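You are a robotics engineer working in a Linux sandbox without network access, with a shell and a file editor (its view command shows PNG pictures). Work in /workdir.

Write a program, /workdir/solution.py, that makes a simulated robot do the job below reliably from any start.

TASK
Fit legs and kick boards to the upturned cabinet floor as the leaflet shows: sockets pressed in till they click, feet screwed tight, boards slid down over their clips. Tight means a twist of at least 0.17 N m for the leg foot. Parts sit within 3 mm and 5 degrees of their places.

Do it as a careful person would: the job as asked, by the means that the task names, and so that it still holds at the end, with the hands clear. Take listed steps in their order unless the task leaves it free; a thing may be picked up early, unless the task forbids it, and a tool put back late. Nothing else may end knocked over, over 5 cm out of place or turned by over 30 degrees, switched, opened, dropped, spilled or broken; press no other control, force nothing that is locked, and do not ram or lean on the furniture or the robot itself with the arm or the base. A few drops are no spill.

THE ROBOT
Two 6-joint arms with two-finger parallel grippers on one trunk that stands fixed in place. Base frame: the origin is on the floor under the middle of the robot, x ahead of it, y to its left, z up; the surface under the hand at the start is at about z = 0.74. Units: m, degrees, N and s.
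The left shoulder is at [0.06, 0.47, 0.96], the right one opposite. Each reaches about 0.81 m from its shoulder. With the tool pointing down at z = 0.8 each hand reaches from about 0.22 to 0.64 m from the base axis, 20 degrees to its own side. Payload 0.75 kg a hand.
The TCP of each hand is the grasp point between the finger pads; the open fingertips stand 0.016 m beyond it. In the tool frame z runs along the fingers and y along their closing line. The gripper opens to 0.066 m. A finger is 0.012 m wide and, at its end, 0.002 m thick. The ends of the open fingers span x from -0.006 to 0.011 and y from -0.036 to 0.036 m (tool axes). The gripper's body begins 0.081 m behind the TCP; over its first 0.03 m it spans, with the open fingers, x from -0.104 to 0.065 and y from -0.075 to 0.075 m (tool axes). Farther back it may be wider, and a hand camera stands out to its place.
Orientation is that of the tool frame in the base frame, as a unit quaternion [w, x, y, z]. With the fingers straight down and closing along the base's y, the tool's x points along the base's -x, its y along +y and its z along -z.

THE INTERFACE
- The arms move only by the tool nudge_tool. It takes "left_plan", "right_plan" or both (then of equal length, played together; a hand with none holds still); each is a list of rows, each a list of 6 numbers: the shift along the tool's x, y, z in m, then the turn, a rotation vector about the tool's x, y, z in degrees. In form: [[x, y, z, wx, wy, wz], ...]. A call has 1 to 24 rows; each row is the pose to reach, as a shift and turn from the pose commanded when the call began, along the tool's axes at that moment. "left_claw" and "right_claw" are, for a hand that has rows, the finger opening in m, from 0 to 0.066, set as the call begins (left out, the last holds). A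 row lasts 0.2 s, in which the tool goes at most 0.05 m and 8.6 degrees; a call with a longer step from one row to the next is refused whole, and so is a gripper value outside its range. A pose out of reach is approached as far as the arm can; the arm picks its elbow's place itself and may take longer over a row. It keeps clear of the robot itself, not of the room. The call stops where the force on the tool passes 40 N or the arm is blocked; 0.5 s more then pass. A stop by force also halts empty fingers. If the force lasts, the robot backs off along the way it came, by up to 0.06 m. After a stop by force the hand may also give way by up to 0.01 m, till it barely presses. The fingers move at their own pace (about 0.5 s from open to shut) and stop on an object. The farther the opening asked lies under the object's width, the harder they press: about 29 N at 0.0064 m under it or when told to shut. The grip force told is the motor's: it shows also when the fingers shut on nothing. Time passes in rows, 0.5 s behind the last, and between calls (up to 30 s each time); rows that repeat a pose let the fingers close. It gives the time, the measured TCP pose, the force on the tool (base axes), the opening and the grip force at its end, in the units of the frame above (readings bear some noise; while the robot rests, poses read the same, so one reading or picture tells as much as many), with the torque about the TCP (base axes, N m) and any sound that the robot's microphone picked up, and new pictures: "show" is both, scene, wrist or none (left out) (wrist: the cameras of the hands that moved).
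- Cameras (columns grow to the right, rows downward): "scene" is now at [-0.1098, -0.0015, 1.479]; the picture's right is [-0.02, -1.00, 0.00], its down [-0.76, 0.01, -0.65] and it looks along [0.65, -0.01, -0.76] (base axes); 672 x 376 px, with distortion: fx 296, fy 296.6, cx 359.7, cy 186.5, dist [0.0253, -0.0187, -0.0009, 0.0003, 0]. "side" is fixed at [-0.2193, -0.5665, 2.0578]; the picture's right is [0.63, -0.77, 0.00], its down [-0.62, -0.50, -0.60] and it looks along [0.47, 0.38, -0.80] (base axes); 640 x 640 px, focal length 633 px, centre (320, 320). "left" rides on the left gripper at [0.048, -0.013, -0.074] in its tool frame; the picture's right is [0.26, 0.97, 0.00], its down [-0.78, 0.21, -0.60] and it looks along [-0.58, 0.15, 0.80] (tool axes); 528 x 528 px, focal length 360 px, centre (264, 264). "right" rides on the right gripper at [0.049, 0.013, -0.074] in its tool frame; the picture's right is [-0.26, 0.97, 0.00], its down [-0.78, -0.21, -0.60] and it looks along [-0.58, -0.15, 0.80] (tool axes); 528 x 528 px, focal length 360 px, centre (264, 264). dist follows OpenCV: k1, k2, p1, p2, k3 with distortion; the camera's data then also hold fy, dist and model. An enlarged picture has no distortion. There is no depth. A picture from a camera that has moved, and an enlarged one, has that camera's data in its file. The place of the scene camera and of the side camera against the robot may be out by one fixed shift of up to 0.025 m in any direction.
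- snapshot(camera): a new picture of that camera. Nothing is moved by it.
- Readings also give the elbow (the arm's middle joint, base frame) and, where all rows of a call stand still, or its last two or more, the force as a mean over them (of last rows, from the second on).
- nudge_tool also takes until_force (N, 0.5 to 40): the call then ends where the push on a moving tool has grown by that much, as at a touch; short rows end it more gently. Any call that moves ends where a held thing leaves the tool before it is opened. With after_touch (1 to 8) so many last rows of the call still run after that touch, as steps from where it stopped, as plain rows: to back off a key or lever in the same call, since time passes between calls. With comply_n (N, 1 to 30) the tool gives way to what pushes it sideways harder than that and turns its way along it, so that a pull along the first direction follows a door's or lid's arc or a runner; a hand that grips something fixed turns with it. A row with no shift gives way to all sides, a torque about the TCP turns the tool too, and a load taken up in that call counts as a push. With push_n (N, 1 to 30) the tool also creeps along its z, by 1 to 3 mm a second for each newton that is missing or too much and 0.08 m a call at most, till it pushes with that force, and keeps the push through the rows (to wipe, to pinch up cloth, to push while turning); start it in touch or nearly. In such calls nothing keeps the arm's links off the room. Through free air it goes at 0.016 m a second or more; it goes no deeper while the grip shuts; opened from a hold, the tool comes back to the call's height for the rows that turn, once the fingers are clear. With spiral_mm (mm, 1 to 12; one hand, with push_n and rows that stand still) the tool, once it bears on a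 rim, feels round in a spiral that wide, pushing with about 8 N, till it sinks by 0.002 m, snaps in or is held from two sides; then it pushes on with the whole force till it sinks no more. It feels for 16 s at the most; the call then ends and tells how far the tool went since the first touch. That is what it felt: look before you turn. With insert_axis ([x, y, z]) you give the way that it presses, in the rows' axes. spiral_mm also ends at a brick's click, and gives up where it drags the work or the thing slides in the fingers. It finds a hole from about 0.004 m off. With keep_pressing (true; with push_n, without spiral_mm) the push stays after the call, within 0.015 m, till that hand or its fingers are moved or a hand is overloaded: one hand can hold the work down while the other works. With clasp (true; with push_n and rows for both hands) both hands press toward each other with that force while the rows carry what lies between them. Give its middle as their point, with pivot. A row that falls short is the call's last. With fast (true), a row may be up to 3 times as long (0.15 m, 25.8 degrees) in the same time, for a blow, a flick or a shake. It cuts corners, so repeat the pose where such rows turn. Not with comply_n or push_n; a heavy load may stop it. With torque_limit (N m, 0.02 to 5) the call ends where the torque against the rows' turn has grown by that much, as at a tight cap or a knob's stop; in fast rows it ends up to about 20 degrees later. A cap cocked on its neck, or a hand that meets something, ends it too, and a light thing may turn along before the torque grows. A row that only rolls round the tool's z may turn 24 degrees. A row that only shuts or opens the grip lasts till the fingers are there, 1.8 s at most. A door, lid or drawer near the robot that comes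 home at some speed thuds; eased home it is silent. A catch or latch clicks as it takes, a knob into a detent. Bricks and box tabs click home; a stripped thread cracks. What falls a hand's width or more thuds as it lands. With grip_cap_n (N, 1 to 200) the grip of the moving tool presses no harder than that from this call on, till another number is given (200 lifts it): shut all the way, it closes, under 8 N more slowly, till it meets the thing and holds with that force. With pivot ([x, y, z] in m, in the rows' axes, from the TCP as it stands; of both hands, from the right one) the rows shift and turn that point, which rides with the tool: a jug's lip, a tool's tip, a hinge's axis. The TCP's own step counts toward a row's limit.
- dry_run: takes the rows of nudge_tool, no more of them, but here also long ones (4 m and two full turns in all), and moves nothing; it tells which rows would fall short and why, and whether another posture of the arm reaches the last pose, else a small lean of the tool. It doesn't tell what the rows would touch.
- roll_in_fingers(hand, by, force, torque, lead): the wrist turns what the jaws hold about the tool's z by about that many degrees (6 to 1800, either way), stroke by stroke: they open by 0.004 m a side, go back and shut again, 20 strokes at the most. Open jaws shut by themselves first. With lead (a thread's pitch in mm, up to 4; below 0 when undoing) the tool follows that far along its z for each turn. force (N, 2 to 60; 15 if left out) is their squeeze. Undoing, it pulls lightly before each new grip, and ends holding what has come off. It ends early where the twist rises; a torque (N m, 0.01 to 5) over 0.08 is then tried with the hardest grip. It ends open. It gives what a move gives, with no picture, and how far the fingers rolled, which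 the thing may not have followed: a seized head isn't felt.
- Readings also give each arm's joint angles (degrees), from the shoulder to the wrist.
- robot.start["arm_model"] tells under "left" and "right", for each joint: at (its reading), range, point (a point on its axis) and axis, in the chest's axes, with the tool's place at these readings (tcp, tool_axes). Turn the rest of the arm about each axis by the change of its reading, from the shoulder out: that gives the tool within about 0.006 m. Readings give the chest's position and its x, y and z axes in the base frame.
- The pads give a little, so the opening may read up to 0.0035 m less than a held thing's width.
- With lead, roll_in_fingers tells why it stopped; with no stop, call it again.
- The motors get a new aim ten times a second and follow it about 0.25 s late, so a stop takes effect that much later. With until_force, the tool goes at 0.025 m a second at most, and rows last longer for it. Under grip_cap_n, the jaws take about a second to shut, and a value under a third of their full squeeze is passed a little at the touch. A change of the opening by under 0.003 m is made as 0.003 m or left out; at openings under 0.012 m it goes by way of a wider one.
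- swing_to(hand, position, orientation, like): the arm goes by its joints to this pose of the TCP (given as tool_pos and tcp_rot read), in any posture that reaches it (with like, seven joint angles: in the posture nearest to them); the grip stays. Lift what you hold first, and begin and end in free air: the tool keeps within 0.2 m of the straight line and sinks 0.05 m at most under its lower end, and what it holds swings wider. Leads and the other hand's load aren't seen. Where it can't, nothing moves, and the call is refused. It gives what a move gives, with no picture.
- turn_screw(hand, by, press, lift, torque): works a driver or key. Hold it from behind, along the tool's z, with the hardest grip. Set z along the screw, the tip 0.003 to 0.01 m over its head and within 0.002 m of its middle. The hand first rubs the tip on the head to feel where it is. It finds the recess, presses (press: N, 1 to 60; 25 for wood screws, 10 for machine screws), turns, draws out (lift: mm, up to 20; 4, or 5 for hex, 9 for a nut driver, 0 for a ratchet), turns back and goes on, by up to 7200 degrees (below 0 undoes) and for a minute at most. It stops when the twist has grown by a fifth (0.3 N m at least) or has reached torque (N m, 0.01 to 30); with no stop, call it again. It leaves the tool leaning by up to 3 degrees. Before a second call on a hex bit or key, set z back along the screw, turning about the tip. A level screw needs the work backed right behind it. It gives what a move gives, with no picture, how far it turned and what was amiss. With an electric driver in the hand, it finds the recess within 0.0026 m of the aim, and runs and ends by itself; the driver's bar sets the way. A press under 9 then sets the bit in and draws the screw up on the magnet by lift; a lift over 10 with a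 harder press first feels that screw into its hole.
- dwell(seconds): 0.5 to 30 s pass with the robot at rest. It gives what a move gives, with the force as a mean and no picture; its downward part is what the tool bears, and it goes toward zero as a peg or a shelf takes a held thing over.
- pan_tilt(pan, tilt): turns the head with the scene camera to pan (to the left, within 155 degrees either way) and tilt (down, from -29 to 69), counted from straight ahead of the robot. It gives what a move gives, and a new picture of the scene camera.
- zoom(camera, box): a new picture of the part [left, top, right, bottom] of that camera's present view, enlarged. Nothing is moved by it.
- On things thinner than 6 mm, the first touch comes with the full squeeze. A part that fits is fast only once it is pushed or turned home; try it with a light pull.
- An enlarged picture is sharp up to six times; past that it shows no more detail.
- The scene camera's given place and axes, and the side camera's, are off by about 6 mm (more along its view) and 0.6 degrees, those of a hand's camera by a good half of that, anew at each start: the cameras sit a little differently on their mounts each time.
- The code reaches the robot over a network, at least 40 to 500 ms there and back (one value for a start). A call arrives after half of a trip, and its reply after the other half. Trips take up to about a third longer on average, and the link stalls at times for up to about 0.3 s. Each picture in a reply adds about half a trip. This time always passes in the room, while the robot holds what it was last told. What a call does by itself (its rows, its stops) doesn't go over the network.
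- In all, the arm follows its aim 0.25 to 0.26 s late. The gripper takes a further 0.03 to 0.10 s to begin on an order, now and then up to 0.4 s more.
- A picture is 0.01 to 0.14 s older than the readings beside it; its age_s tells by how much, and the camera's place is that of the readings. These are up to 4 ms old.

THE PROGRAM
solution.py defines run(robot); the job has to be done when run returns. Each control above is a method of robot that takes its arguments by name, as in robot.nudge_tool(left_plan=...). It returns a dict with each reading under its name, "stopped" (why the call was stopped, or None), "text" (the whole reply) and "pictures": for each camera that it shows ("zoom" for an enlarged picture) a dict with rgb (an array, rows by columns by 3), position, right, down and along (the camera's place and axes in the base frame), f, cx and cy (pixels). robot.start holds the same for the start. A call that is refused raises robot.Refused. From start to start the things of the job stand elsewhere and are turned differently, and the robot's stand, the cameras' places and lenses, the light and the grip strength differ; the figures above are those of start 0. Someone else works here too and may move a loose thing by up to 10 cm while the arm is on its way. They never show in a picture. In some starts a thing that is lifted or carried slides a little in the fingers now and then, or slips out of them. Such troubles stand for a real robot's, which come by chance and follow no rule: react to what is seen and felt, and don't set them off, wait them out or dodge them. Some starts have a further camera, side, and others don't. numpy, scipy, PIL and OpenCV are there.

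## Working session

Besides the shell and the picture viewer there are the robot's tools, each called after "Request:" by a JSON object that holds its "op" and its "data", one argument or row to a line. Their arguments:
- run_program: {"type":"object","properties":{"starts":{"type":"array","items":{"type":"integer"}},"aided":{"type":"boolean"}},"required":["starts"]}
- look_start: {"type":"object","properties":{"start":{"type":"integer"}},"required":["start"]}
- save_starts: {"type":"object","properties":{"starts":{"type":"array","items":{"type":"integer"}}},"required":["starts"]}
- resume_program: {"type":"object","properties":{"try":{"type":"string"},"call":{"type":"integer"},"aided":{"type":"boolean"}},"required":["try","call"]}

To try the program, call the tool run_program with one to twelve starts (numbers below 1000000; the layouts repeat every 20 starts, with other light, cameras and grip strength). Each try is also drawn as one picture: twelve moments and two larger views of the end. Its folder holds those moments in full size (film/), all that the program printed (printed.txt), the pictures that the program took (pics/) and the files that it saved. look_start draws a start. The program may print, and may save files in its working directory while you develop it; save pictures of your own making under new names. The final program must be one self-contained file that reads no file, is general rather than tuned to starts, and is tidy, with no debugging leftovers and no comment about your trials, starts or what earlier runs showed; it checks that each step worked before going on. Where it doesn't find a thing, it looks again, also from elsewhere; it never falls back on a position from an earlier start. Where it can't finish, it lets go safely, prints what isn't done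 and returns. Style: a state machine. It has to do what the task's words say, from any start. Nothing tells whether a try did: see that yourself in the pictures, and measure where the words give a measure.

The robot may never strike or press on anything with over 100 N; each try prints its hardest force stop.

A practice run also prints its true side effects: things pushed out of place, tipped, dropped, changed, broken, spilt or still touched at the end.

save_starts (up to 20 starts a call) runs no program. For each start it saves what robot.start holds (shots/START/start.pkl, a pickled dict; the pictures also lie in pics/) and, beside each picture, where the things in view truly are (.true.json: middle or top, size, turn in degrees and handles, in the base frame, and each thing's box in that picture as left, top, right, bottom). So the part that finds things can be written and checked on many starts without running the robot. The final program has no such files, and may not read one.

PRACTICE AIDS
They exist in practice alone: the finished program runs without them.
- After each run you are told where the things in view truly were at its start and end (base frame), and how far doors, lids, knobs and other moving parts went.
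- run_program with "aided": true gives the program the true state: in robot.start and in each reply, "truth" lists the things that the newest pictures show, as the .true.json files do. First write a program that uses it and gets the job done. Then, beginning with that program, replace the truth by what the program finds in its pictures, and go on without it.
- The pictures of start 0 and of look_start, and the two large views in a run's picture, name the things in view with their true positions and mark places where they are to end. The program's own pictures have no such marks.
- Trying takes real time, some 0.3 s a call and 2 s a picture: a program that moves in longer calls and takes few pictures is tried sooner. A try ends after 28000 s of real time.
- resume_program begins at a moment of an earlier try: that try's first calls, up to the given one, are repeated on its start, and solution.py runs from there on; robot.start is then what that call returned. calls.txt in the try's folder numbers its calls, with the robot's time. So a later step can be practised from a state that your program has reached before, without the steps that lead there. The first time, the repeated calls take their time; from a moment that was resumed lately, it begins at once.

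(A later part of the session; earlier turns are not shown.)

```bash
cd /workdir && cat src/p7_plan.py
```

```text
# ---------------------------------------------------------------- planning

PAD = np.array([2.5, 0.0, 8.0]) * MM
HOVER = 0.05
NEVER = 1e3
HOPELESS = 100.0
SKEWS = (-12, 12, -22, 22, -32, 32)
REGRIP = 4.0
SWEEP_STEP = 5
X, Y = np.eye(3)[:2]

# Where a kind can be pinched: point and width in millimetres, closing line, and extra cost.
# Only the pinches that cost less than 1 are good enough for fitting.
PINCHES = {
    SOCKETS: [((0, 0, 30.5), 40.6, Y, 0), ((11, 0, 32), 40.6, Y, 1.2), ((-11, 0, 32), 40.6, Y, 1.2), ((0, 0, 13.5), 53.4, Y, 2)],
    POSTS: [((0, 0, 58), 29.4, Y, 0), ((0, 0, 70), 29.4, Y, 0.5), ((0, 0, 40), 29.4, Y, 1), ((0, 0, 18), 29.4, Y, 1.2),
            ((6, 0, 73), 29.4, Y, 1.5), ((-6, 0, 73), 29.4, Y, 1.5)],
    CLIPS: [((0, 0, 10.5), 37.4, Y, 0), ((8, 0, 10.5), 53.3, X, 0.7), ((11, 0, 9), 37.4, Y, 1.2), ((-11, 0, 9), 37.4, Y, 1.2)],
    FEET: [((0, 0, 32), 48.2, Y, 0), ((0, 0, 12), 20, Y, 2)],
    TRIMS: [((3.3, 9.6, 85), 27.8, X, 0), ((9.6, 3.3, 85), 27.8, Y, 0), ((3.3, 9.6, 60), 27.8, X, 1), ((9.6, 3.3, 60), 27.8, Y, 1),
            ((0, 16.8, 90), 21.2, X, 6), ((16.8, 0, 90), 21.2, Y, 6)],
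    **{kind: [((0, -8, 70), 16, Y, 0), ((0, -8, 78), 16, Y, 0.4), ((-20, -8, 71), 16, Y, 0.3), ((20, -8, 71), 16, Y, 0.3),
              ((0, -8, 20), 16, Y, 2)] + [((rail, y, z), 26.8, X, 3) for y in (7.5, 9) for z in (45, 60)]
       for kind, rail in zip(BOARDS, (-70, 57.5))}}

# Where the shut fingertips push a part down, in millimetres.
CROWNS = {SOCKETS: (17.7, 0, 40), POSTS: (12, 12, 80), CLIPS: (27, 0, 11), TRIMS: (-1.5, -1.5, 90)}
FINGERTIP = np.array([2.5, 0.0, 16.0]) * MM

# The trim goes on leaning, so that the tips of its inner walls are lowest.
TRIM_TIPS = np.array([13.9, 13.9, 0.0]) * MM
TRIM_LEAN = 20


def skin(corners, spacing):
    """Points spread over a convex solid's surface."""
    shares = np.random.default_rng(0).dirichlet([0.4] * 3, 300)
    points = np.concatenate([corners, *(shares @ corners[face] for face in ConvexHull(corners).simplices)])
    return points[np.unique(points // spacing, axis=0, return_index=True)[1]]


@functools.cache
def hand_skin(sign):
    """Points on a shut hand, and the way each moves as it opens."""
    parts = [(skin(corners, spacing * MM), side) for side in (-1, 1) for corners, spacing in zip(finger(side, 0), (6, 15))]
    parts += [(skin(corners, 19 * MM), 0) for corners in hand_body(sign)]
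    return np.concatenate([points for points, _ in parts]), np.concatenate([np.full(len(points), side) for points, side in parts])


def hand_points(sign, tools, openings):
    points, sides = hand_skin(sign)
    points = points + np.multiply.outer(np.multiply.outer(np.broadcast_to(openings, len(tools)), sides / 2), Y)
    return apply(tools, points)


def tilt_of(tools):
    return np.arccos(np.clip(-tools[..., 2, 2], -1, 1)) / DEG


def backed(tools, distance):
    """Tool poses drawn back, half upward and half along the fingers."""
    out = np.array(tools)
    out[..., :3, 3] += distance * unit(UP - tools[..., :3, 2])
    return out


def leaning(trim, inward, depth, lean=TRIM_LEAN):
    """A trim's pose, leant toward the legs about its tips; these are moved by millimetres across each board and down."""
    tips = TRIM_TIPS + np.array([inward, inward, -depth]) * MM
    return trim @ pose(tips) @ step_pose(np.r_[0, 0, 0, unit(Y - X) * lean * DEG]) @ pose(-TRIM_TIPS)


@functools.cache
def grips_of(kind):
    """The tool's poses in a part's frame, with the width and the cost of each grip."""
    both_ways = not any(np.allclose(twin, turn("z", 180)) for twin in kind.twins)
    rows = [(pose(np.array(point) * MM) @ turn("z", 90 * line[0] + flip) @ turn("y", angle) @ TOOL_DOWN @ pose(-PAD), width * MM, cost)
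            for point, width, line, cost in PINCHES[kind] for flip in (0, 180)[:1 + both_ways]
            for angle in np.r_[-70:71:5, 80:281:10]]
    tools, widths, costs = map(np.array, zip(*rows))
    gaps = np.array([kind.shape.distance(points) for points in hand_points(1, tools, widths + 2 * MM)])
    free = (gaps > np.where(hand_skin(1)[1], 0, 5 * MM)).all(1)
    free[free] = [fingers(width + 4 * MM).distance(apply(inverse(tool), kind.shape.points)).min() > 1.2 * MM
                  for tool, width in zip(tools[free], widths[free])]
    return tools[free], widths[free], costs[free]


def vagueness(arm, kind, grip, width):
    """How far a part may lie off along its x in this grip, for all that the hand's camera shows of it."""
    trace = Trace(arm.view_from(grip, width), kind.shape, np.eye(4), MM)
    if len(trace.index) < 6:
        return np.inf
    rates = np.array([trace.misses(step_pose(1e-5 * step)) for step in np.eye(6)]) / 1e-5
    return np.sqrt(np.linalg.inv(rates @ rates.T + np.eye(6))[0, 0])


def opening_for(width):
    return np.minimum(width + 14 * MM, OPEN)


def strain(arm, tools):
    """How awkward these tool poses are for an arm."""
    joints, wrist_ahead = arm.solve(tools) / DEG, tools[..., 0, 3] - HAND_LENGTH * tools[..., 0, 2]
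    near_limits = np.stack([(joints[..., 1] - 58) / 7, (40 - joints[..., 2]) / 13, (joints[..., 2] - 140) / 10,
                            (abs(joints[..., 3]) - 100) / 50, (24 - joints[..., 4]) / 10, (joints[..., 4] - 108) / 10,
                            (abs(joints[..., 5]) - 145) / 20, (0.18 - wrist_ahead) / 0.03])
    cost = (np.maximum(near_limits, 0) ** 2).sum(0) + (tilt_of(tools) / 45) ** 2 + (joints[..., 5] / 250) ** 2
    return np.nan_to_num(cost, nan=NEVER)


def clearance(world, points, ignore=(), mates=(), most=20 * MM):
    """For each set of points (sets, points, 3), its least distance from the bench and the things on it."""
    gaps = np.minimum(points[..., 2].min(1) - BENCH_Z + 5 * MM, most)
    things = [(thing, thing.corners) for thing in world.things if thing not in ignore]
    for tall in (False, True):
        group = [(thing, corners) for thing, corners in things if (thing.kind is CARDS) == tall]
        owners, which = np.nonzero(points[..., 2] < max([corners[:, 2].max() for _, corners in group], default=0) + most)
        low = points[owners, which]
        for thing, corners in group:
            near = np.flatnonzero(abs(low[:, 1] - thing.middle[1]) < np.ptp(corners[:, 1]) / 2 + 2 * most)
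            near = near[((low[near] > corners.min(0) - most) & (low[near] < corners.max(0) + most)).all(1)]
            np.minimum.at(gaps, owners[near], thing.distance(low[near]) + 6 * MM * (thing in mates))
    return gaps


def arm_clearance(world, arm, tools, openings, ignore=(), mates=(), most=20 * MM):
    """The same for a hand and its forearm."""
    gaps = []
    for k in range(0, len(tools), 1000):
        some = tools[k:k + 1000]
        links = chain(arm.shoulder, np.nan_to_num(arm.solve(some)))[1]
        forearm = links[:, 3:4] + (links[:, 2:3] - links[:, 3:4]) * np.linspace(0, 0.7, 12)[:, None] - 0.04 * UP
        hand = hand_points(arm.sign, some, np.broadcast_to(openings, len(tools))[k:k + 1000])
        hand[:, hand_skin(arm.sign)[1] == 0, 2] -= 5 * MM
        gaps.append(clearance(world, np.concatenate([hand, forearm], 1), ignore, mates, most))
    return np.concatenate(gaps or [[]])


def reach_costs(world, arm, stations, openings, ignore=(), mates=()):
    """The cost of working at the first of these tool poses and passing through the others."""
    costs = strain(arm, stations[0])
    openings = np.broadcast_to(openings, costs.shape)
    for tools in stations[1:]:
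        fine = costs < NEVER
        costs[fine] = np.maximum(costs[fine], strain(arm, tools[fine]))
    gaps = np.full(len(costs), 20 * MM)
    for tools in stations:
        fine = (costs < NEVER) & (gaps > 2 * MM)
        gaps[fine] = np.minimum(gaps[fine], arm_clearance(world, arm, tools[fine], openings[fine], ignore, mates))
    return np.where(gaps > 2 * MM, costs + (np.maximum(11 * MM - gaps, 0) / (4.5 * MM)) ** 2, NEVER)


def around(point, tilts, angles, tip):
    """Tool poses that bring a point of the tool to a point, leaning and turned by these angles."""
    return np.array([pose(point) @ turn("z", angle) @ turn("y", tilt) @ TOOL_DOWN @ pose(-tip) for tilt in tilts for angle in angles])


def wheel_of(frame):
    return apply(frame, 32 * MM * UP[None])[0]


def free_turn(world, arm, tools, foot):
    """For each pose in a sequence, through how many of the next ones the open hand can go on."""
    fine = reach_costs(world, arm, [tools, raised(tools, -foot.seat.short)], OPEN, [foot]) - (tilt_of(tools) / 45) ** 2 < 2.2
    fine[1:] &= abs(np.diff(np.nan_to_num(arm.solve(tools)), axis=0)).max(1) < 25 * DEG
    stops = np.r_[np.flatnonzero(~fine), len(tools)]
    return stops[np.searchsorted(stops, np.arange(len(tools)))] - np.arange(len(tools))


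def best_sweep(world, arms, foot):
    """The arm with the longest clockwise sweep about a foot's wheel, and the sweep's poses about the origin."""
    wheel, options = pose(wheel_of(world.home(foot.seat)) + foot.seat.short * UP), []
    for arm, tilt in itertools.product(arms, range(-60, 61, 5)):
        tools = around((0, 0, 0), [tilt], np.arange(360, -360, -SWEEP_STEP), PAD - 3 * MM * UP)
        runs = free_turn(world, arm, wheel @ tools, foot)
        options.append((runs.max() * (1 - abs(tilt) / 150), arm, tools[runs.argmax():][:runs.max()]))
    _, arm, sweep = max(options, key=lambda option: option[0])
    if len(sweep) < 4:
        raise Trouble("no hand can turn the foot")
    return arm, sweep


def best_push(world, arms, thing):
    """The arm and the tool's pose that best set the shut fingertips on top of a part."""
    crown = apply(thing.frame, np.array([CROWNS[thing.kind]]) * MM)[0]
    tools = around(crown, range(-60, 61, 10), range(0, 360, 15), FINGERTIP)
    stations = [tools, raised(tools, world.home(thing.seat)[2, 3] - thing.frame[2, 3]), raised(tools, 0.03)]
    mates = [other for other in world.things if other.seat]
    costs = np.array([reach_costs(world, arm, stations, 0, [thing], mates) for arm in arms])
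    if costs.min() >= NEVER:
        raise Trouble(f"no hand can push the {thing.kind.name} down")
    which, where = np.unravel_index(costs.argmin(), costs.shape)
    return arms[which], tools[where]


def best_lookout(world, arms, thing):
    """The arm and the posture that best hold the open hand's camera over a thing."""
    tools = around(np.r_[thing.middle[:2], thing.corners[:, 2].max() + 0.03], range(-50, 51, 10), range(0, 360, 30), FINGERTIP)
    costs = np.array([reach_costs(world, arm, [tools], OPEN) for arm in arms])
    which, where = np.unravel_index(costs.argmin(), costs.shape)
    return arms[which], arms[which].solve(tools[where])


@dataclass
class Pick:
    """A way to take a thing up: the tool's pose in the thing's frame before the fingers shut, and after."""
    cost: float
    thing: Thing
    arm: Arm
    approach: np.ndarray
    grip: np.ndarray
    index: int
    width: float
    opening: float


class Routes:
    """The cheapest ways to bring parts of one kind to a seat, if need be by setting them down in between."""

    def __init__(self, world, arms, seat):
        self.world, self.arms, self.seat, self.kind = world, arms, seat, seat.kind
        self.grips, self.widths, self.extra = grips_of(self.kind)
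        self.twins = np.array(self.kind.twins)
        self.spots = self.onward = None

    def values(self):
        """For each arm and grip, the cost of the rest of the way."""
        values, exact = np.full((len(self.arms), len(self.grips)), NEVER), self.extra < 1
        for row, arm in zip(values, self.arms):
            row[exact] = self.fitting_costs(arm, self.grips[exact], self.widths[exact], self.world.loose(self.kind)).min(0)
        return values

    def fitting_costs(self, arm, grips, widths, ignore):
        """For each twin of the seat and each grip, the cost of fitting the part."""
        world, home = self.world, self.world.home(self.seat)
        tools = (home @ self.twins[:, None] @ grips).reshape(-1, 4, 4)
        low = raised(tools, self.seat.short)
        stations = [low, raised(tools, self.seat.depth + 0.015), raised(low, 0.015), raised(low, 0.035)]
        if self.kind is TRIMS:
            stations.append(leaning(raised(home, self.seat.depth), 6, -12) @ inverse(home) @ tools)
        mates = [thing for thing in world.touching(Thing(self.kind, home)) if thing.seat] + [world.panel]
        costs = reach_costs(world, arm, stations, np.tile(widths + 8 * MM, len(self.twins)), ignore, mates)
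        costs = 1.5 * costs + world.mishaps(arm, low)
        for k in np.flatnonzero(costs < NEVER) if self.kind in BOARDS else ():
            costs[k] += min(vagueness(arm, self.kind, grips[k], widths[k]) / (0.6 * MM), 3) ** 2
        costs += (np.maximum(tilt_of(tools @ arm.mount) - 70, 0) / (1 if self.kind is POSTS else 15)) ** 2
        return np.where(tilt_of(tools) < 68, np.minimum(costs, NEVER), NEVER).reshape(len(self.twins), -1)

    def table_costs(self, arm, frames, grips, openings, ignore, mates=(), thorough=True):
        """For parts that rest in these poses, the cost of each twin of each grip."""
        if len(frames) > 1 and len(frames) * len(self.twins) * len(grips) > 40000:
            return np.concatenate([self.table_costs(arm, half, grips, openings, ignore, mates, thorough)
                                   for half in np.array_split(frames, 2)])
        tools = frames[:, None, None] @ self.twins[:, None] @ grips
        costs, steep = np.full(tools.shape[:3], NEVER), tilt_of(tools) < 76
        tools, openings = tools[steep], np.broadcast_to(openings, steep.shape)[steep]
        stations = [tools] + [backed(tools, 0.3 * HOVER), backed(tools, HOVER), raised(tools, 0.03)] * thorough
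        costs[steep] = reach_costs(self.world, arm, stations, openings, ignore, [self.world.panel, *mates])
        costs[steep] += self.world.mishaps(arm, tools)
        return costs

    def free_spots(self, rests, ignore, use_floor, count=36):
        """Poses in which a part can be set down with room around it."""
        world = self.world
        ticks = [np.arange(low + 0.03, high - 0.03, 0.012) for low, high in world.bench.T]
        places = np.stack(np.meshgrid(*ticks, [BENCH_Z]), -1).reshape(-1, 3)
        places = places[world.panel.covers(places, -0.028) & use_floor | ~world.panel.covers(places, 0.03)]
        places += UP * world.support(self.kind, places)[:, None]
        room = np.minimum.reduce([thing.distance(places + 0.01 * UP) for thing in world.things[1:] if thing not in ignore])
        merit = np.minimum(room, 0.08) - 0.2 * np.linalg.norm(places[:, :2] - (0.32, 0), axis=1)
        merit[(room < 0.032) | (places[:, 0] > 0.62)] = -np.inf
        spots = []
        while count and merit.max() > -np.inf:
            place, count = places[merit.argmax()], count - 1
            merit[np.linalg.norm(places - place, axis=1) < 0.05] = -np.inf
            spots += [pose(place) @ turn("z", angle) @ rest for rest in rests
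                      for angle in np.arange(0, self.kind.span(rest) - 8, 15)]
        spots = np.reshape(spots, (-1, 4, 4))
        points = apply(spots, self.kind.skin)
        sound = ((points[..., :2] > world.bench[0]) & (points[..., :2] < world.bench[1])).all((1, 2))
        sound &= world.panel.covers(points).all(1) | ~world.panel.covers(points, 8 * MM).any(1)
        points[..., 2] += 0.015
        return spots[sound & (clearance(world, points, (*ignore, world.panel)) > 0.014)]

    def add_detours(self, things, use_floor=True):
        """Work out, backward from the seat, what it costs to go on from each free spot."""
        rests = self.kind.rests[:1] if self.kind.upright(things[0].frame) else self.kind.rests
        ignore = things if len(things) == 1 else ()
        self.spots = self.free_spots(rests, ignore, use_floor)
        usual = np.flatnonzero((self.extra < 1) | (len(rests) > 1))
        costs = np.array([self.table_costs(arm, self.spots, self.grips[usual], opening_for(self.widths[usual]), ignore,
                                           thorough=False).min(1) for arm in self.arms]) + self.extra[usual]
        for _ in range(3):
            self.onward = np.minimum(REGRIP + (0.5 * costs + self.values[:, None, usual]).min((0, 2)), NEVER / 5)
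            self.values[:, usual] = np.minimum(self.values[:, usual], (0.5 * costs + self.onward[:, None]).min(1, initial=NEVER))

    def set_down(self, arm, grip, width, thing):
        """The cost of going on by way of a free spot, and the part's pose there."""
        if self.spots is None:
            self.add_detours([thing])
        costs = self.table_costs(arm, self.spots, grip[None], min(width + 10 * MM, OPEN), [thing])[..., 0]
        costs = 0.5 * costs + self.onward[:, None]
        if not costs.size or costs.min() > NEVER / 2:
            return NEVER, None
        spot, twin = np.unravel_index(costs.argmin(), costs.shape)
        return costs.min(), self.spots[spot] @ self.twins[twin]

    def picks(self, things, skews=(0,)):
        """The ways to take these things up; a skewed grip lets the part turn in the closing fingers."""
        for thing, skew, arm in itertools.product(things, skews, self.arms):
            frame = spun(thing.frame, thing.middle, turn("z", skew))
            widths = self.widths * (1 + 0.7 * abs(np.sin(skew * DEG)))
            mates = [other for other in self.world.touching(thing) if other.seat]
            for openings, tight in ((opening_for(widths), 0), (np.minimum(widths + 8 * MM, OPEN), 1)):
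                costs = self.table_costs(arm, frame[None], self.grips, openings, [thing], mates)[0]
                for k in np.flatnonzero((costs.min(0) < NEVER) & (openings - widths > 6 * MM)):
                    grip = self.twins[costs[:, k].argmin()] @ self.grips[k]
                    cost = costs[:, k].min() + self.extra[k] + tight + (skew / 13) ** 2
                    yield Pick(cost, thing, arm, inverse(thing.frame) @ frame @ grip, grip, k, self.widths[k], openings[k])

    def ease(self, thing):
        return min((pick.cost for pick in self.picks([thing])), default=NEVER)

    def best_pick(self, things):
        """The first move of the cheapest way for any of these things, with the whole way's cost."""
        picks = list(self.picks(things))
        ways = [(pick.cost + self.values[self.arms.index(pick.arm), pick.index], pick) for pick in picks]
        cost, best = min(ways, key=lambda way: way[0], default=(NEVER, None))
        for upright in (True, False):
            group = [thing for thing in things if self.kind.upright(thing.frame) == upright]
            if group and cost > (REGRIP + 3 if upright or len(group) == len(things) else HOPELESS):
                self.add_detours(group)
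                cost, best = self.best_detour([pick for pick in picks if pick.thing in group], cost, best)
                if cost > 2 * REGRIP + 3:
                    cost, best = self.best_detour(self.picks(group, SKEWS), cost, best)
        return cost, best

    def best_detour(self, picks, cost=NEVER, best=None):
        """The cheapest of these picks by way of a free spot, if it beats the best so far."""
        for pick in sorted(picks, key=lambda pick: pick.cost)[:60]:
            if pick.cost + self.onward.min(initial=NEVER) < cost:
                whole = pick.cost + self.set_down(pick.arm, pick.grip, pick.width, pick.thing)[0]
                if whole < cost:
                    cost, best = whole, pick
        return cost, best
```

```bash
cd /workdir && sed -n 1,300p src/p8_skills.py
```

```text
# ---------------------------------------------------------------- skills

ROOM = 40 * MM
PITCH = 3 * MM
TIGHT_TWIST = 0.33
FINE_BLURS = 1.5, 1.0, 0.5, 0.3, 0.2
STAGGER = 13 * MM
SNAP_FORCES = 12, 18, 24, 29, 34


class Hand(Arm):
    """An arm at work among the things on the bench.

    Fine moves steer the load, whose pose in the tool is the hold, or else the bare tool.
    The nose is the point of it that matters most.
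    """

    def __init__(self, robot, side):
        super().__init__(robot, side)
        self.world = self.load = self.width = None
        self.hold, self.nose = np.eye(4), PAD
        self.bias, self.parked = np.zeros(6), False

    # Moving about

    def room(self, path):
        """The clearance of the hand and its load in each of these postures."""
        tools = self.tool_at(path)
        gaps = arm_clearance(self.world, self, tools, self.opening, [self.load], most=ROOM)
        if self.load:
            points = apply(tools @ self.hold, self.load.kind.skin)
            gaps = np.minimum(gaps, clearance(self.world, points, [self.load], most=ROOM))
        return gaps

    def crowding(self, path):
        if np.isnan(path).any():
            return np.inf
        gaps = self.room(path)
        return np.mean((1 - gaps / ROOM) ** 4) + 10 * (gaps < 3 * MM).sum()

    def ascent(self, joints, height):
        """The freest way up from a posture."""
        tool = self.tool_at(joints)
        rises = np.linspace(0, 1, 7)[:, None] * (height - tool[2, 3])
        if rises[-1] < 5 * MM:
            return joints[None]
        inward = (self.shoulder - tool[:3, 3]) * [1, 1, 0]
        ways = [self.solve(np.array([pose(rise * (UP + lean * unit(inward))) @ tool for rise in rises]), SLACK)
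                for lean in (0, 0.3, 0.7, 1.2)]
        ways.append(joints - rises / np.linalg.norm(inward) * [0, 1, 0, 0, 0, 0])
        stretches = [max(0, 1 - way[-1, 2] / (28 * DEG)) for way in ways]
        return ways[np.argmin([self.crowding(way) + 0.01 * k + 0.3 * stretches[k] for k, way in enumerate(ways)])]

    def travel(self, goal, claw=None):
        """Go to a posture over the top of everything."""
        if np.isnan(goal).any():
            raise Trouble(f"the {self.side} arm cannot reach that far")
        options, self.parked = [], False
        for height in (0.9, 0.95, 1.0, 1.06):
            up, down = self.ascent(self.joints, height), self.ascent(goal, height)
            tucked = [np.r_[way[-1, 0], self.rest[1:3], 0, self.rest[4], way[-1, 5]] for way in (up, down)]
            for via in ([], tucked[1:], tucked):
                corners = np.array([up[-1], *via, down[-1]])
                crowding = self.crowding(np.linspace(corners[:-1], corners[1:], 14).reshape(-1, 6)) * len(corners)
                options.append((crowding + 0.002 * len(options), [*up[1:], *np.repeat(corners, 2, 0), *down[-2::-1]]))
                if crowding < 0.002:
                    break
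            if min(option[0] for option in options) < 0.02:
                break
        self.follow(min(options, key=lambda option: option[0])[1], claw)

    def lift(self, height=0.04):
        """Go straight up as far as the arm reaches, and with a load till that is out of what it stands in."""
        if self.load:
            self.load.frame = self.frame
            tops = [thing.corners[:, 2].max() for thing in self.world.touching(self.load) if thing.kind is not CARDS]
            height = max(height, max(tops, default=0) + 0.012 - self.load.corners[:, 2].min())
        path = self.solve(np.array([raised(self.tool, rise) for rise in np.arange(6 * MM, height + 3 * MM, 6 * MM)]), SLACK)
        self.follow([self.joints, *itertools.takewhile(lambda joints: np.isfinite(joints[0]), path)])

    def park(self):
        if not self.parked:
            self.travel(self.rest)
            self.swing(self.rest)
            self.parked = True

    def grasp(self, claw):
        self.send([self.aim] * 4, claw)

    # Fine moves

    @property
    def frame(self):
        return self.tool @ self.hold

    def postures(self, frames):
        joints = self.solve(np.asarray(frames) @ inverse(self.hold), SLACK)
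        if np.isnan(joints).any():
            raise Trouble(f"the {self.side} arm cannot reach that far")
        return joints

    def stroke(self, frame, distances, way=-1, force=0.0, along=UP):
        """Aims that lead through these distances from a pose, going away (1) or toward it (-1)."""
        joints = self.postures([pose(distance * along) @ frame for distance in (*distances, distances[-1] + 5 * MM)])
        rates = joints[-1] - joints[-2]
        self.sense = way * np.sign(rates) * (abs(rates) > 0.075 * DEG)
        return [one + self.lead(one, self.sense) + self.bias + self.yield_to(one, -force * along, self.tip(frame))
                for one in joints[:-1]]

    def glide(self, frames):
        """Aims that lead smoothly through these poses."""
        joints = self.postures(frames)
        senses = np.clip(np.gradient(joints, axis=0) / (0.6 * DEG), -1, 1)
        return [one + self.lead(one, sense) + self.bias for one, sense in zip(joints, senses)]

    def tip(self, frame):
        return apply(frame, self.nose[None])[0]

    def offset(self, frame):
        """How far the nose lies and is turned from where this pose would have it."""
        return np.r_[self.tip(self.frame) - self.tip(frame), pose_step(self.frame @ inverse(frame))[3:]]

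    def sunk(self, frame):
        return -self.offset(frame)[2]

    def astray(self, frame, by=4 * MM):
        return np.linalg.norm(self.offset(frame)[:2]) > by

    def under(self, frame):
        """This pose, moved level to where the nose now is."""
        return pose(self.offset(frame)[:3] * [1, 1, 0]) @ frame

    def learn(self, frame, gain):
        errors = np.nan_to_num(self.solve(frame @ inverse(self.hold), SLACK) - self.joints)
        self.bias = np.clip(self.bias + gain * errors, -2 * DEG, 2 * DEG)

    def learn_line(self, frame, gain):
        """Learn from the nose's level offset and turn alone."""
        offset = self.offset(frame)
        self.learn(pose(-offset[:3] * [1, 1, 0]) @ spun(self.frame, self.tip(self.frame), turn("z", -offset[5] / DEG)), gain)

    def line_up(self, frame, distance, within, tries, along=UP):
        """Dip toward a pose again and again, learning where to aim, till the nose stops on its line."""
        goal = pose(distance * along) @ frame
        for _ in range(tries):
            self.send(self.stroke(goal, [8 * MM] * 2, 1, along=along)
                      + self.stroke(goal, np.array([7, 5.5, 4, 2.5, 1, 0, 0, 0]) * MM, along=along))
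            offset, first = self.offset(goal), not self.bias.any()
            lever = self.load.kind.shape.high[0] if self.load else 0.02
            aligned = np.linalg.norm([*np.cross(offset[:3], along), offset[:3] @ along / 3, offset[5] * lever]) < within
            self.learn(goal, 0.9 if first else 0.3 if aligned else 0.5)
            if aligned:
                break

    # Taking and leaving

    def sight(self, thing):
        """Measure a resting thing from close by, trying the poses in which it looks alike from afar."""
        kind, shape, world = thing.kind, thing.kind.shape, self.world
        view, others = self.look(thing.corners, 20 * MM), screens(world.things, thing)
        guesses = [thing.frame]
        if kind in (CLIPS, TRIMS) and not thing.seat:
            guesses += turned(shape, thing.frame, (90, 180, 270) if kind.upright(thing.frame) else (180,))
        if kind in (FEET, *BOARDS) and kind.upright(thing.frame) and not world.on_floor(thing):
            guesses.append(raised(thing.frame, 2 * BENCH_Z + POCKET - 2 * thing.corners[:, 2].min()))
        step = 1.5 * MM / np.linalg.norm((thing.corners - thing.middle)[:, :2], axis=1).max() / DEG
        found = [locate(shape, view, turned(shape, guess, np.arange(-4, 5) * step), disc(15 * MM, 1.2 * MM), LEVEL, others, 2)
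                 for guess in guesses]
        leaning = [fit_leaning(shape, frame, view, others) for frame, share in found if share > 0.2]
        frame, share = max(found + [(frame, share - 0.07) for frame, share in leaning], key=lambda one: one[1])
        if share < 0.36:
            world.things.remove(thing)
            world.phantoms.append(thing)
            raise Trouble(f"a {kind.name} is not where it was")
        if kind is FEET:
            frame = frame @ turn("z", -pose_step(inverse(thing.frame) @ frame)[5] / DEG)
        thing.frame = by_bore(frame, view, others) if kind is POSTS else frame

    def approach(self, pick):
        """Hover over a thing and measure it; whether it lies as the pick supposes."""
        before = pick.thing.frame
        self.travel(self.solve(backed(before @ pick.approach, HOVER)), pick.opening)
        self.sight(pick.thing)
        return (np.array(gap(before, pick.thing.frame)) < (6 * MM, 6 * DEG)).all()

    def take(self, pick):
        """Close on a thing from the hover above it."""
        goal = pick.thing.frame @ pick.approach
        self.bias, back = np.zeros(6), unit(UP - goal[:3, 2])
        self.line_up(goal, 22 * MM, 2.5 * MM, 3, back)
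        self.send(self.stroke(goal, np.array([17, 12, 8, 5, 3, 1.5, 0, 0, 0]) * MM, along=back))
        if np.linalg.norm(self.offset(goal)[:3] * [1, 1, 0.7]) > 2.2 * MM:
            self.learn(goal, 0.6)
            self.line_up(goal, 0, 2.2 * MM, 2, back)
        self.grasp(0)
        if abs(self.opening + 0.6 * MM - pick.width) > 3 * MM:
            self.grasp(pick.opening)
            raise Trouble(f"the fingers did not close on the {pick.thing.kind.name}")
        self.load, self.width, self.nose = pick.thing, pick.width, np.zeros(3)
        self.load.loosen()
        self.hold = step_pose(pose_step(inverse(self.tool) @ goal) * [1, 0, 1, 0, 1, 0]) @ inverse(pick.grip)

    def relabel(self, change):
        """Take the load to lie turned by this change, under which it looks alike."""
        self.hold, self.load.origin = self.hold @ change, self.load.origin @ change

    def unload(self):
        thing, self.load.frame = self.load, self.frame
        self.load, self.hold, self.nose = None, np.eye(4), PAD
        return thing

    def check_load(self):
        if self.load and self.opening < self.width - 6 * MM:
            lost = self.unload()
            self.world.things.remove(lost)
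            raise Trouble(f"a {lost.kind.name} slipped out of the fingers")

    def measure_load(self):
        """Find how the load lies in the fingers, between which it may slide and swivel; give the view of it."""
        self.check_load()
        shape, tool, frame = self.load.kind.shape, self.tool, self.frame
        view, pad = self.look(apply(frame, shape.corners)), apply(tool, PAD[None])[0]
        tool, frame = self.tool, self.frame
        shifts = disc(12 * MM, 1.2 * MM)[:, [0, 2, 1]] @ tool[:3, :3].T
        merit, found, share = -np.inf, frame, 0.0
        for angles in (range(-9, 10, 3), [*range(-36, -9, 3), *range(12, 37, 3)]):
            for angle in angles if share < 0.55 else ():
                guess = spun(frame, pad, step_pose(np.r_[0, 0, 0, tool[:3, 1] * angle * DEG]))
                fit = locate(shape, view, [guess], shifts, FREE, tries=2, blurs=FINE_BLURS)
                moved = pose_step(pose(-PAD) @ inverse(tool) @ fit[0] @ inverse(self.hold) @ pose(PAD))
                doubt = abs(moved) @ [4, 15, 3, 0.3, 0.15, 0.3 * (self.load.kind is not FEET)]
                if fit[1] - doubt > merit:
                    merit, (found, share) = fit[1] - doubt, fit
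        if share < 0.33:
            raise Trouble(f"the {self.load.kind.name} was not made out in the fingers")
        self.hold, self.load.frame = inverse(tool) @ found, found
        return view

    def feel_load(self):
        """Check the load after a touch; a long one swivels easily and is measured again."""
        if self.load.kind in (*BOARDS, TRIMS):
            self.measure_load()
        self.check_load()

    def let_go(self):
        """Open the fingers and draw them up from the load."""
        self.unload()
        self.grasp(self.width + 10 * MM)
        self.lift(0.035)

    def set_down(self, frame):
        """Stand the load on a free spot."""
        thing, self.nose = self.load, np.zeros(3)
        self.travel(self.postures(raised(frame, 0.03)))
        self.check_load()
        with contextlib.suppress(Trouble):
            self.measure_load()
        self.bias = np.zeros(6)
        self.line_up(frame, 5 * MM, 2.5 * MM, 2)
        self.send(self.stroke(frame, np.array([3.5, 2, 0.5, -1, -2.5, -2.5]) * MM))
        self.let_go()
        thing.frame, thing.score = frame, 0.6

    def abandon(self):
        """Lower the load onto whatever is under it, and let go."""
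        height = apply(self.frame, self.load.kind.shape.corners)[:, 2].min() - BENCH_Z
        with contextlib.suppress(Trouble):
            self.send(self.stroke(self.frame, -np.linspace(0, height, 20)), until_force=6)
        self.let_go()

    def withdraw(self):
        """Get clear of whatever the hand is at; a load that does not come up with it is let go."""
        with contextlib.suppress(Trouble):
            self.check_load()
        if not self.load:
            self.send([self.aim] * 4, self.opening + 8 * MM, grip_cap_n=200)
            return self.lift()
        try:
            self.lift()
        except Trouble:
            self.let_go()

    # Fitting

    def viewpoint(self, entry, guide, mouth):
        """A posture near the entry in which the hand's camera sees most of a guide's mouth past the load."""
        if self.load.kind in BOARDS:
            moves = np.array(list(itertools.product(range(-100, 101, 25), (-20, -40, -60, -90, 30), (16, 30, 75)))) * MM
            moves = moves @ entry[:3, :3].T
        else:
            moves = np.array(list(itertools.product(*[(0, -20, 20, -45, 45)] * 2, (16, 30)))) * MM
        tools = np.array([pose(move) @ entry for move in moves]) @ inverse(self.hold)
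        joints = self.solve(tools)
        room = self.room(np.nan_to_num(joints))
        merits = -4 * np.linalg.norm(moves, axis=1) - 5 * (room < 3 * MM) - np.maximum(0.6 - room / (20 * MM), 0)
        merits[np.isnan(joints[:, 0])] = -np.inf
        for k in np.flatnonzero(merits > merits.max() - 1):
            view = self.view_from(tools[k], self.opening)
            points = apply(guide.frame, guide.kind.shape.outline(apply(inverse(guide.frame), view.eye[None])[0])[1])
            points = points[np.linalg.norm(points - mouth, axis=1) < (0.025 if guide.kind is CLIPS else 0.045)]
```

```bash
cd /workdir && sed -n 301,589p src/p8_skills.py
```

```text
            others = [(self.load.kind.shape, tools[k] @ self.hold, MM)]
            others += screens(self.world.all(FEET, POSTS), guide) * (guide.kind is CLIPS)
            merits[k] += view.clear(points, others).sum() / max(1, len(points))
        return joints[merits.argmax()]

    def measure_guide(self, guide, mouth):
        """How a guide is moved from where it should stand; a hidden clip is taken to be where its post holds it."""
        view = self.look(mouth + CORNERS * 0.035 - 0.01 * UP)
        shape, others = guide.kind.shape, screens(self.world.things, guide)
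        frames = turned(shape, guide.frame, (-3, 0, 3) if guide.kind is CLIPS else (0,))
        frame, share = locate(shape, view, frames, disc(5 * MM, 1.2 * MM), FREE if guide.kind is POSTS else UPRIGHT,
                              others, blurs=FINE_BLURS[1:])
        if share < 0.25 and guide.kind is not CLIPS:
            raise Trouble(f"the {guide.kind.name} was not made out past the {self.load.kind.name}")
        return np.eye(4) if share < 0.25 else frame @ inverse(guide.frame)

    def survey_seat(self, seat):
        """Measure the load and its guides; give the load's pose at the entry that suits them best, and their mouths."""
        start = raised(self.world.home(seat), seat.depth)
        rates, errors, mouths = [], [], []
        for guide in self.world.guides(seat):
            mouth = self.world.mouth(seat, guide)
            self.travel(self.viewpoint(start, guide, mouth))
            view = self.measure_load()
            if seat.kind is POSTS and by_bore(self.frame, view)[2, 2] < 0:
                self.relabel(flipped(POST, (1, 0, 0)))
                raise Trouble("the post is held upside down")
            moved = self.measure_guide(guide, mouth)
            mouths.append((mouth, apply(moved, mouth[None])[0]))
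            firm = guide.frame[None, :2, 1] if guide.kind in BOARDS else np.eye(2)
            rates += [*firm @ np.c_[np.eye(2), np.cross(UP, mouth - start[:3, 3])[:2]], [0, 0, 0.02]]
            errors += [*firm @ (mouths[-1][1] - mouth)[:2], 0.02 * heading(moved)]
        if not mouths:
            raise Trouble(f"there is nothing to hold the {seat.kind.name}")
        x, y, angle = np.linalg.lstsq(rates, errors)[0]
        rise = np.mean([seen[2] - planned[2] for planned, seen in mouths])
        entry = shift(x, y, rise) @ spun(start, start[:3, 3], turn("z", angle / DEG))
        return entry, [(apply(inverse(start), planned[None])[0] * [1, 1, 0], seen) for planned, seen in mouths]

    def peck(self, entry):
        """Dip the nose into its guide, and aim better where it lands beside it; whether it went in."""
        self.send(self.stroke(entry, [8 * MM] * 2, 1) + self.stroke(entry, np.arange(7, -5, -1.5) * MM)
                  + self.stroke(entry, [-5.5 * MM] * 3, force=1.0))
        self.feel_load()
        if 1.5 * MM < self.sunk(entry) <= 4.5 * MM and not self.astray(entry):
            self.send(self.stroke(self.under(entry), np.array([-1.5, -3, -4, -4, -4]) * MM - self.sunk(entry), force=3.0))
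            self.feel_load()
        if self.sunk(entry) > 4.5 * MM and not self.astray(entry):
            return True
        self.learn_line(entry, 0.5)
        return False

    def probe(self, entry, reach):
        """Peck at an entry, and then round about it; give the pose at which the nose went in, or None."""
        spokes = [shift()] * 3 + [shift(reach * np.cos(angle), reach * np.sin(angle)) for angle in np.arange(5) * 0.8 * np.pi]
        return next((spoke @ entry for spoke in spokes if self.peck(spoke @ entry)), None)

    def thread_rails(self, seat, entry, mouths, reach):
        """Bring a board in from the side and its rails over their clips in turn; give its pose at the second, or None."""
        options = []
        for (early, first), (late, second) in (mouths, mouths[::-1]):
            roll = max(STAGGER - (first[2] - second[2]), 0) / (early[0] - late[0]) / DEG
            rolled = entry @ turn("y", roll)
            cost = strain(self, raised(rolled, 0.02) @ inverse(self.hold)) + (roll / 2) ** 2
            options.append((cost, rolled, ((early, first), (late, second))))
        _, rolled, order = min(options, key=lambda option: option[0])
        for number, (self.nose, mouth) in enumerate(order):
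            stage = pose(mouth - self.tip(rolled)) @ rolled
            if number == 0:
                self.send(self.stroke(stage @ seat.aside(6, 20), [12 * MM] * 3))
                self.line_up(stage @ seat.aside(3, 6), 3 * MM, 2.5 * MM, 3)
                self.line_up(stage, 3 * MM, 1.5 * MM, 3)
            found = self.probe(stage, reach)
            if found is None:
                return None
        return pose(self.tip(found) - self.tip(entry)) @ entry

    def touch_boards(self, entry):
        """Set the leaning trim's tips on the boards; give the entry at the height that is felt."""
        rim = leaning(entry, -4.5, 0)
        self.line_up(rim, 5 * MM, 2 * MM, 3)
        self.send(self.stroke(rim, np.r_[3.5:-6:-1.5, -5.5, -5.5] * MM))
        self.feel_load()
        entry = raised(entry, -self.sunk(rim))
        self.send(self.stroke(rim, np.array([0, 4, 8, 8]) * MM, 1))
        return entry

    def spread_boards(self, entry, pull):
        """Draw the boards' tops apart with the leaning trim's inner walls; whether it then sinks between them."""
        start, end, upright_bias = leaning(entry, 6, 2.3), leaning(entry, -pull, 4), self.bias
        ramp = self.tip(start) - self.tip(end)
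        self.line_up(raised(end, 12 * MM), 6 * MM, 1.2 * MM, 4, unit(ramp))
        self.send(self.stroke(start, np.array([12, 12, 8, 5, 2.5, 1]) * MM)
                  + self.stroke(end, np.r_[1:0:11j, 0, 0] * np.linalg.norm(ramp), along=unit(ramp)))
        self.bias = upright_bias
        self.send(self.stroke(end, np.array([0, -1.5, -3, -4, -4, -4]) * MM, force=1.5))
        return self.sunk(end) > 2 * MM

    def hook_trim(self, entry, pull):
        """Bring the trim over the boards' ends leaning, and right it on the way down; give its entry, or None."""
        self.nose = TRIM_TIPS
        self.send(self.glide([leaning(entry, -4.5, -14, lean) for lean in np.linspace(0, TRIM_LEAN, 5)]))
        for _ in range(3):
            entry = self.touch_boards(entry)
            if self.spread_boards(entry, pull):
                frames = [leaning(entry, -pull + (pull - 3) * share, 8 + 3 * share + 6 * share ** 3, TRIM_LEAN * (1 - share))
                          for share in np.linspace(0, 1, 13)]
                self.send(self.glide(frames) + self.stroke(frames[-1], np.array([-1, -2, -2]) * MM))
                self.feel_load()
                return entry if self.sunk(entry) > 10 * MM else None
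            self.send(self.stroke(leaning(entry, -pull, 0), np.array([-2, 2, 8, 8]) * MM, 1))
            self.feel_load()
        return None

    def enter(self, seat):
        """Bring the load into its guides, searching wider each time; give its pose at their mouths."""
        self.bias = np.zeros(6)
        for reach, pull in ((0.7 * MM, 4.5), (1.3 * MM, 5.5), (1.9 * MM, 6.5)):
            entry, mouths = self.survey_seat(seat)
            if seat.kind in BOARDS:
                found = self.thread_rails(seat, entry, mouths, reach)
            elif seat.kind is TRIMS:
                found = self.hook_trim(entry, pull)
            else:
                self.line_up(entry, 3 * MM, 1.5 * MM, 3)
                found = self.probe(entry, reach)
            if found is not None:
                return found
            self.send(self.stroke(entry, np.linspace(-self.sunk(entry), 10 * MM, 6), 1)
                      + self.stroke(entry @ seat.aside(6, 20), [10 * MM] * 2, 1))
        raise Trouble(f"the {seat.kind.name} would not go in")

    def slide(self, entry, depth, steered=False):
        """Go down along a guide, pushing harder only where it sticks; whether the depth was reached.

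        If steered, the hand holds to the line within the guide's play.
        """
        step = (12 if steered else 20) * MM
        while self.sunk(entry) < depth - 2.5 * MM:
            before = self.sunk(entry)
            self.learn_line(entry, 0.4 * steered)
            for force in (0, 4, 9):
                heights = -np.linspace(self.sunk(entry), min(before + step, depth), 7)
                self.send(self.stroke(entry, np.r_[heights, heights[-1]], force=force))
                if self.astray(entry, 6 * MM):
                    raise Trouble("the hand was pushed off its line")
                if self.sunk(entry) > min(before + 0.4 * step, depth - 2.5 * MM):
                    break
            else:
                return False
        return True

    def clicked(self):
        return "snap" in self.heard or "click" in self.heard

    def press(self, entry, depth, forces):
        """Press home, harder and harder till there is a click; give the depth that was reached."""
        line = self.under(entry)
        with contextlib.suppress(Trouble):
            for force in itertools.takewhile(lambda _: not self.clicked(), forces):
                self.send(self.stroke(line, [-depth] * 3, force=force))
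        reached = self.sunk(entry)
        self.send(self.stroke(self.frame, [0] * 2))
        return reached

    def settle(self, goal):
        """Dip the load within its guides' play till it lands on this pose; a board's length counts most."""
        self.nose = apply(inverse(self.hold), PAD[None])[0]
        weights = (1, 0.5, 0) if self.load.kind in BOARDS else (0.7, 0.7, 0)
        for _ in range(7):
            self.send(self.stroke(goal, [7 * MM] * 2, 1) + self.stroke(goal, np.r_[6:-2:-1.5, -1.5, -1.5] * MM))
            if np.linalg.norm(self.offset(goal)[:3] @ goal[:3, :3] * weights) < 0.45 * MM:
                break
            self.learn_line(goal, 0.6)

    def lower(self, seat, entry):
        """Take the load down its guides along the line of this pose; give how far short of its berth it stays."""
        depth, steered = entry[2, 3] - self.world.berth(seat)[2, 3], seat.kind in (*BOARDS, TRIMS)
        if seat.kind is SOCKETS:
            self.press(entry, depth, SNAP_FORCES)
            if not self.clicked():
                raise Trouble("the socket did not click")
            return 0.0
        down = self.slide(entry, depth, steered)
        if not down:
            self.measure_load()
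            ledge = self.sunk(entry)
            if ledge < depth - 6 * MM and self.probe(raised(entry, -ledge), 0.8 * MM) is not None:
                down = self.slide(entry, depth, steered)
        if down and steered:
            self.settle(raised(entry, -depth))
        return depth - (self.sunk(entry) if steered else self.press(entry, depth, (3,)))

    def leave(self, seat, frame):
        """Let go of the load, which stands in a seat in this pose."""
        self.check_load()
        thing = self.load
        thing.seat, thing.fast = seat, seat.kind is SOCKETS
        try:
            self.let_go()
        finally:
            thing.frame = frame

    def fit(self, seat, twin):
        """Set the load into a seat, turned by one of its symmetries."""
        self.heard = ""
        self.relabel(inverse(twin))
        short = self.lower(seat, self.enter(seat) @ seat.ease)
        if short > (40 if seat.kind is TRIMS else 3.5) * MM:
            raise Trouble(f"the {seat.kind.name} stuck on its way down")
        self.leave(seat, raised(self.world.berth(seat), short * (seat.kind is TRIMS)))

    def reseat(self, pick):
        """Lift a fitted board or trim a little, and set it down where it is at ease."""
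        thing, seat = pick.thing, pick.thing.seat
        move = inverse(thing.frame) @ self.world.home(seat) @ seat.ease
        thing.shifts += 1
        self.approach(pick)
        goal = thing.frame @ move
        self.take(pick)
        self.settle(goal)
        self.leave(seat, self.world.home(seat))

    # Making fast

    def gauge(self, thing, least=0.3):
        """Measure how far above its seat a thing stands; NaN if it does not show there."""
        shape, home = thing.kind.shape, self.world.home(thing.seat)
        view, others = self.look(np.r_[thing.corners, apply(home, shape.corners)], 12 * MM), screens(self.world.things, thing)
        heights = np.arange(-2 * MM, max(thing.frame[2, 3] - home[2, 3], thing.seat.short) + 8 * MM, 1.2 * MM)
        shifts = (disc(2.5 * MM, 1.2 * MM)[:, None] + np.outer(heights, UP)).reshape(-1, 3)
        frame, share = locate(shape, view, [home], shifts, UPRIGHT, others, 4, slack=(3 * MM, 3 * DEG))
        offset = frame[:3, 3] - home[:3, 3]
        if share < least or np.linalg.norm(offset[:2]) > 5.5 * MM:
            return np.nan
        thing.frame = raised(home, max(offset[2], 0))
        return offset[2]

    def tamp(self, thing, tool):
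        """Push a thing down with the shut fingertips, and feel and see that it is home."""
        depth = thing.frame[2, 3] - self.world.home(thing.seat)[2, 3]
        self.travel(self.postures(raised(tool, 0.03)), 0)
        self.bias, self.heard = np.zeros(6), ""
        self.line_up(tool, 6 * MM, 2 * MM, 2)
        self.slide(tool, depth)
        felt = abs(self.press(tool, depth, SNAP_FORCES if thing.kind is SOCKETS else (5, 10)) - depth) < 3.5 * MM
        self.lift()
        self.grasp(OPEN)
        rise = self.gauge(thing)
        if not (felt if np.isnan(rise) else rise < 2 * MM):
            raise Trouble(f"the {thing.kind.name} is not home")

    def turn_wheel(self, tools, squeeze):
        """Pinch a wheel so lightly that it can slip, turn it, and come back open; give the twist at the end."""
        stride = 2 if tilt_of(tools[0]) < 11 and len(tools) > 12 else 1
        aims, twist = self.glide(tools)[::stride], 0.0
        with contextlib.suppress(Trouble):
            self.send(aims[:1] * 6 + aims + aims[-1:] * 2, 0, grip_cap_n=squeeze, fast=stride > 1)
            twist = self.moment[2]
        reached = abs(self.postures(tools) - self.joints).sum(1).argmin()
        back = self.glide(tools[::-1])[len(tools) - 1 - reached::2 * stride] + self.glide(tools[[0, 0]])
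        self.send([self.aim] * 3 + back, OPEN, grip_cap_n=200, fast=True)
        self.learn(tools[0], 0.3)
        return twist

    def screw(self, foot, sweep):
        """Wind a foot down with a light pinch, and tighten it with a firm one."""
        home, swept = pose(wheel_of(self.world.home(foot.seat))), SWEEP_STEP * np.arange(len(sweep))
        hovers = raised(pose(wheel_of(foot.frame)) @ sweep, 0.03)
        first = (strain(self, hovers) + swept / 360).argmin()
        self.travel(self.postures(hovers[first]), OPEN)
        self.bias, lowest, idle, squeeze = np.zeros(6), np.inf, 0, 12
        while idle < 900 + 2 * swept[-1]:
            rise = self.gauge(foot)
            if np.isnan(rise):
                raise Trouble("the foot was not made out on its post")
            tools = raised(home @ sweep, np.maximum(rise - swept / 360 * PITCH, 0))
            if lowest == np.inf:
                descent = self.stroke(tools[first], np.array([20, 12, 6, 3, 0, 0]) * MM)
                self.send(descent + self.glide(tools[[*range(first, 0, -1), 0, 0]]))
            lowest, idle = (rise, 0) if rise < lowest - 0.7 * MM else (lowest, idle + max(swept[-1], 120))
            twist = max(self.turn_wheel(tools[:7], squeeze) for _ in range(2)) if rise < 1.2 * MM or idle > 350 else 0
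            if twist > TIGHT_TWIST and rise < 2.5 * MM:
                return self.lift()
            if twist > TIGHT_TWIST / 2:
                squeeze, idle = min(squeeze + 2, 24), idle - swept[-1] / 2
            else:
                self.turn_wheel(tools, 7 if idle > 350 else 4)
        raise Trouble("the foot would not screw down")
```

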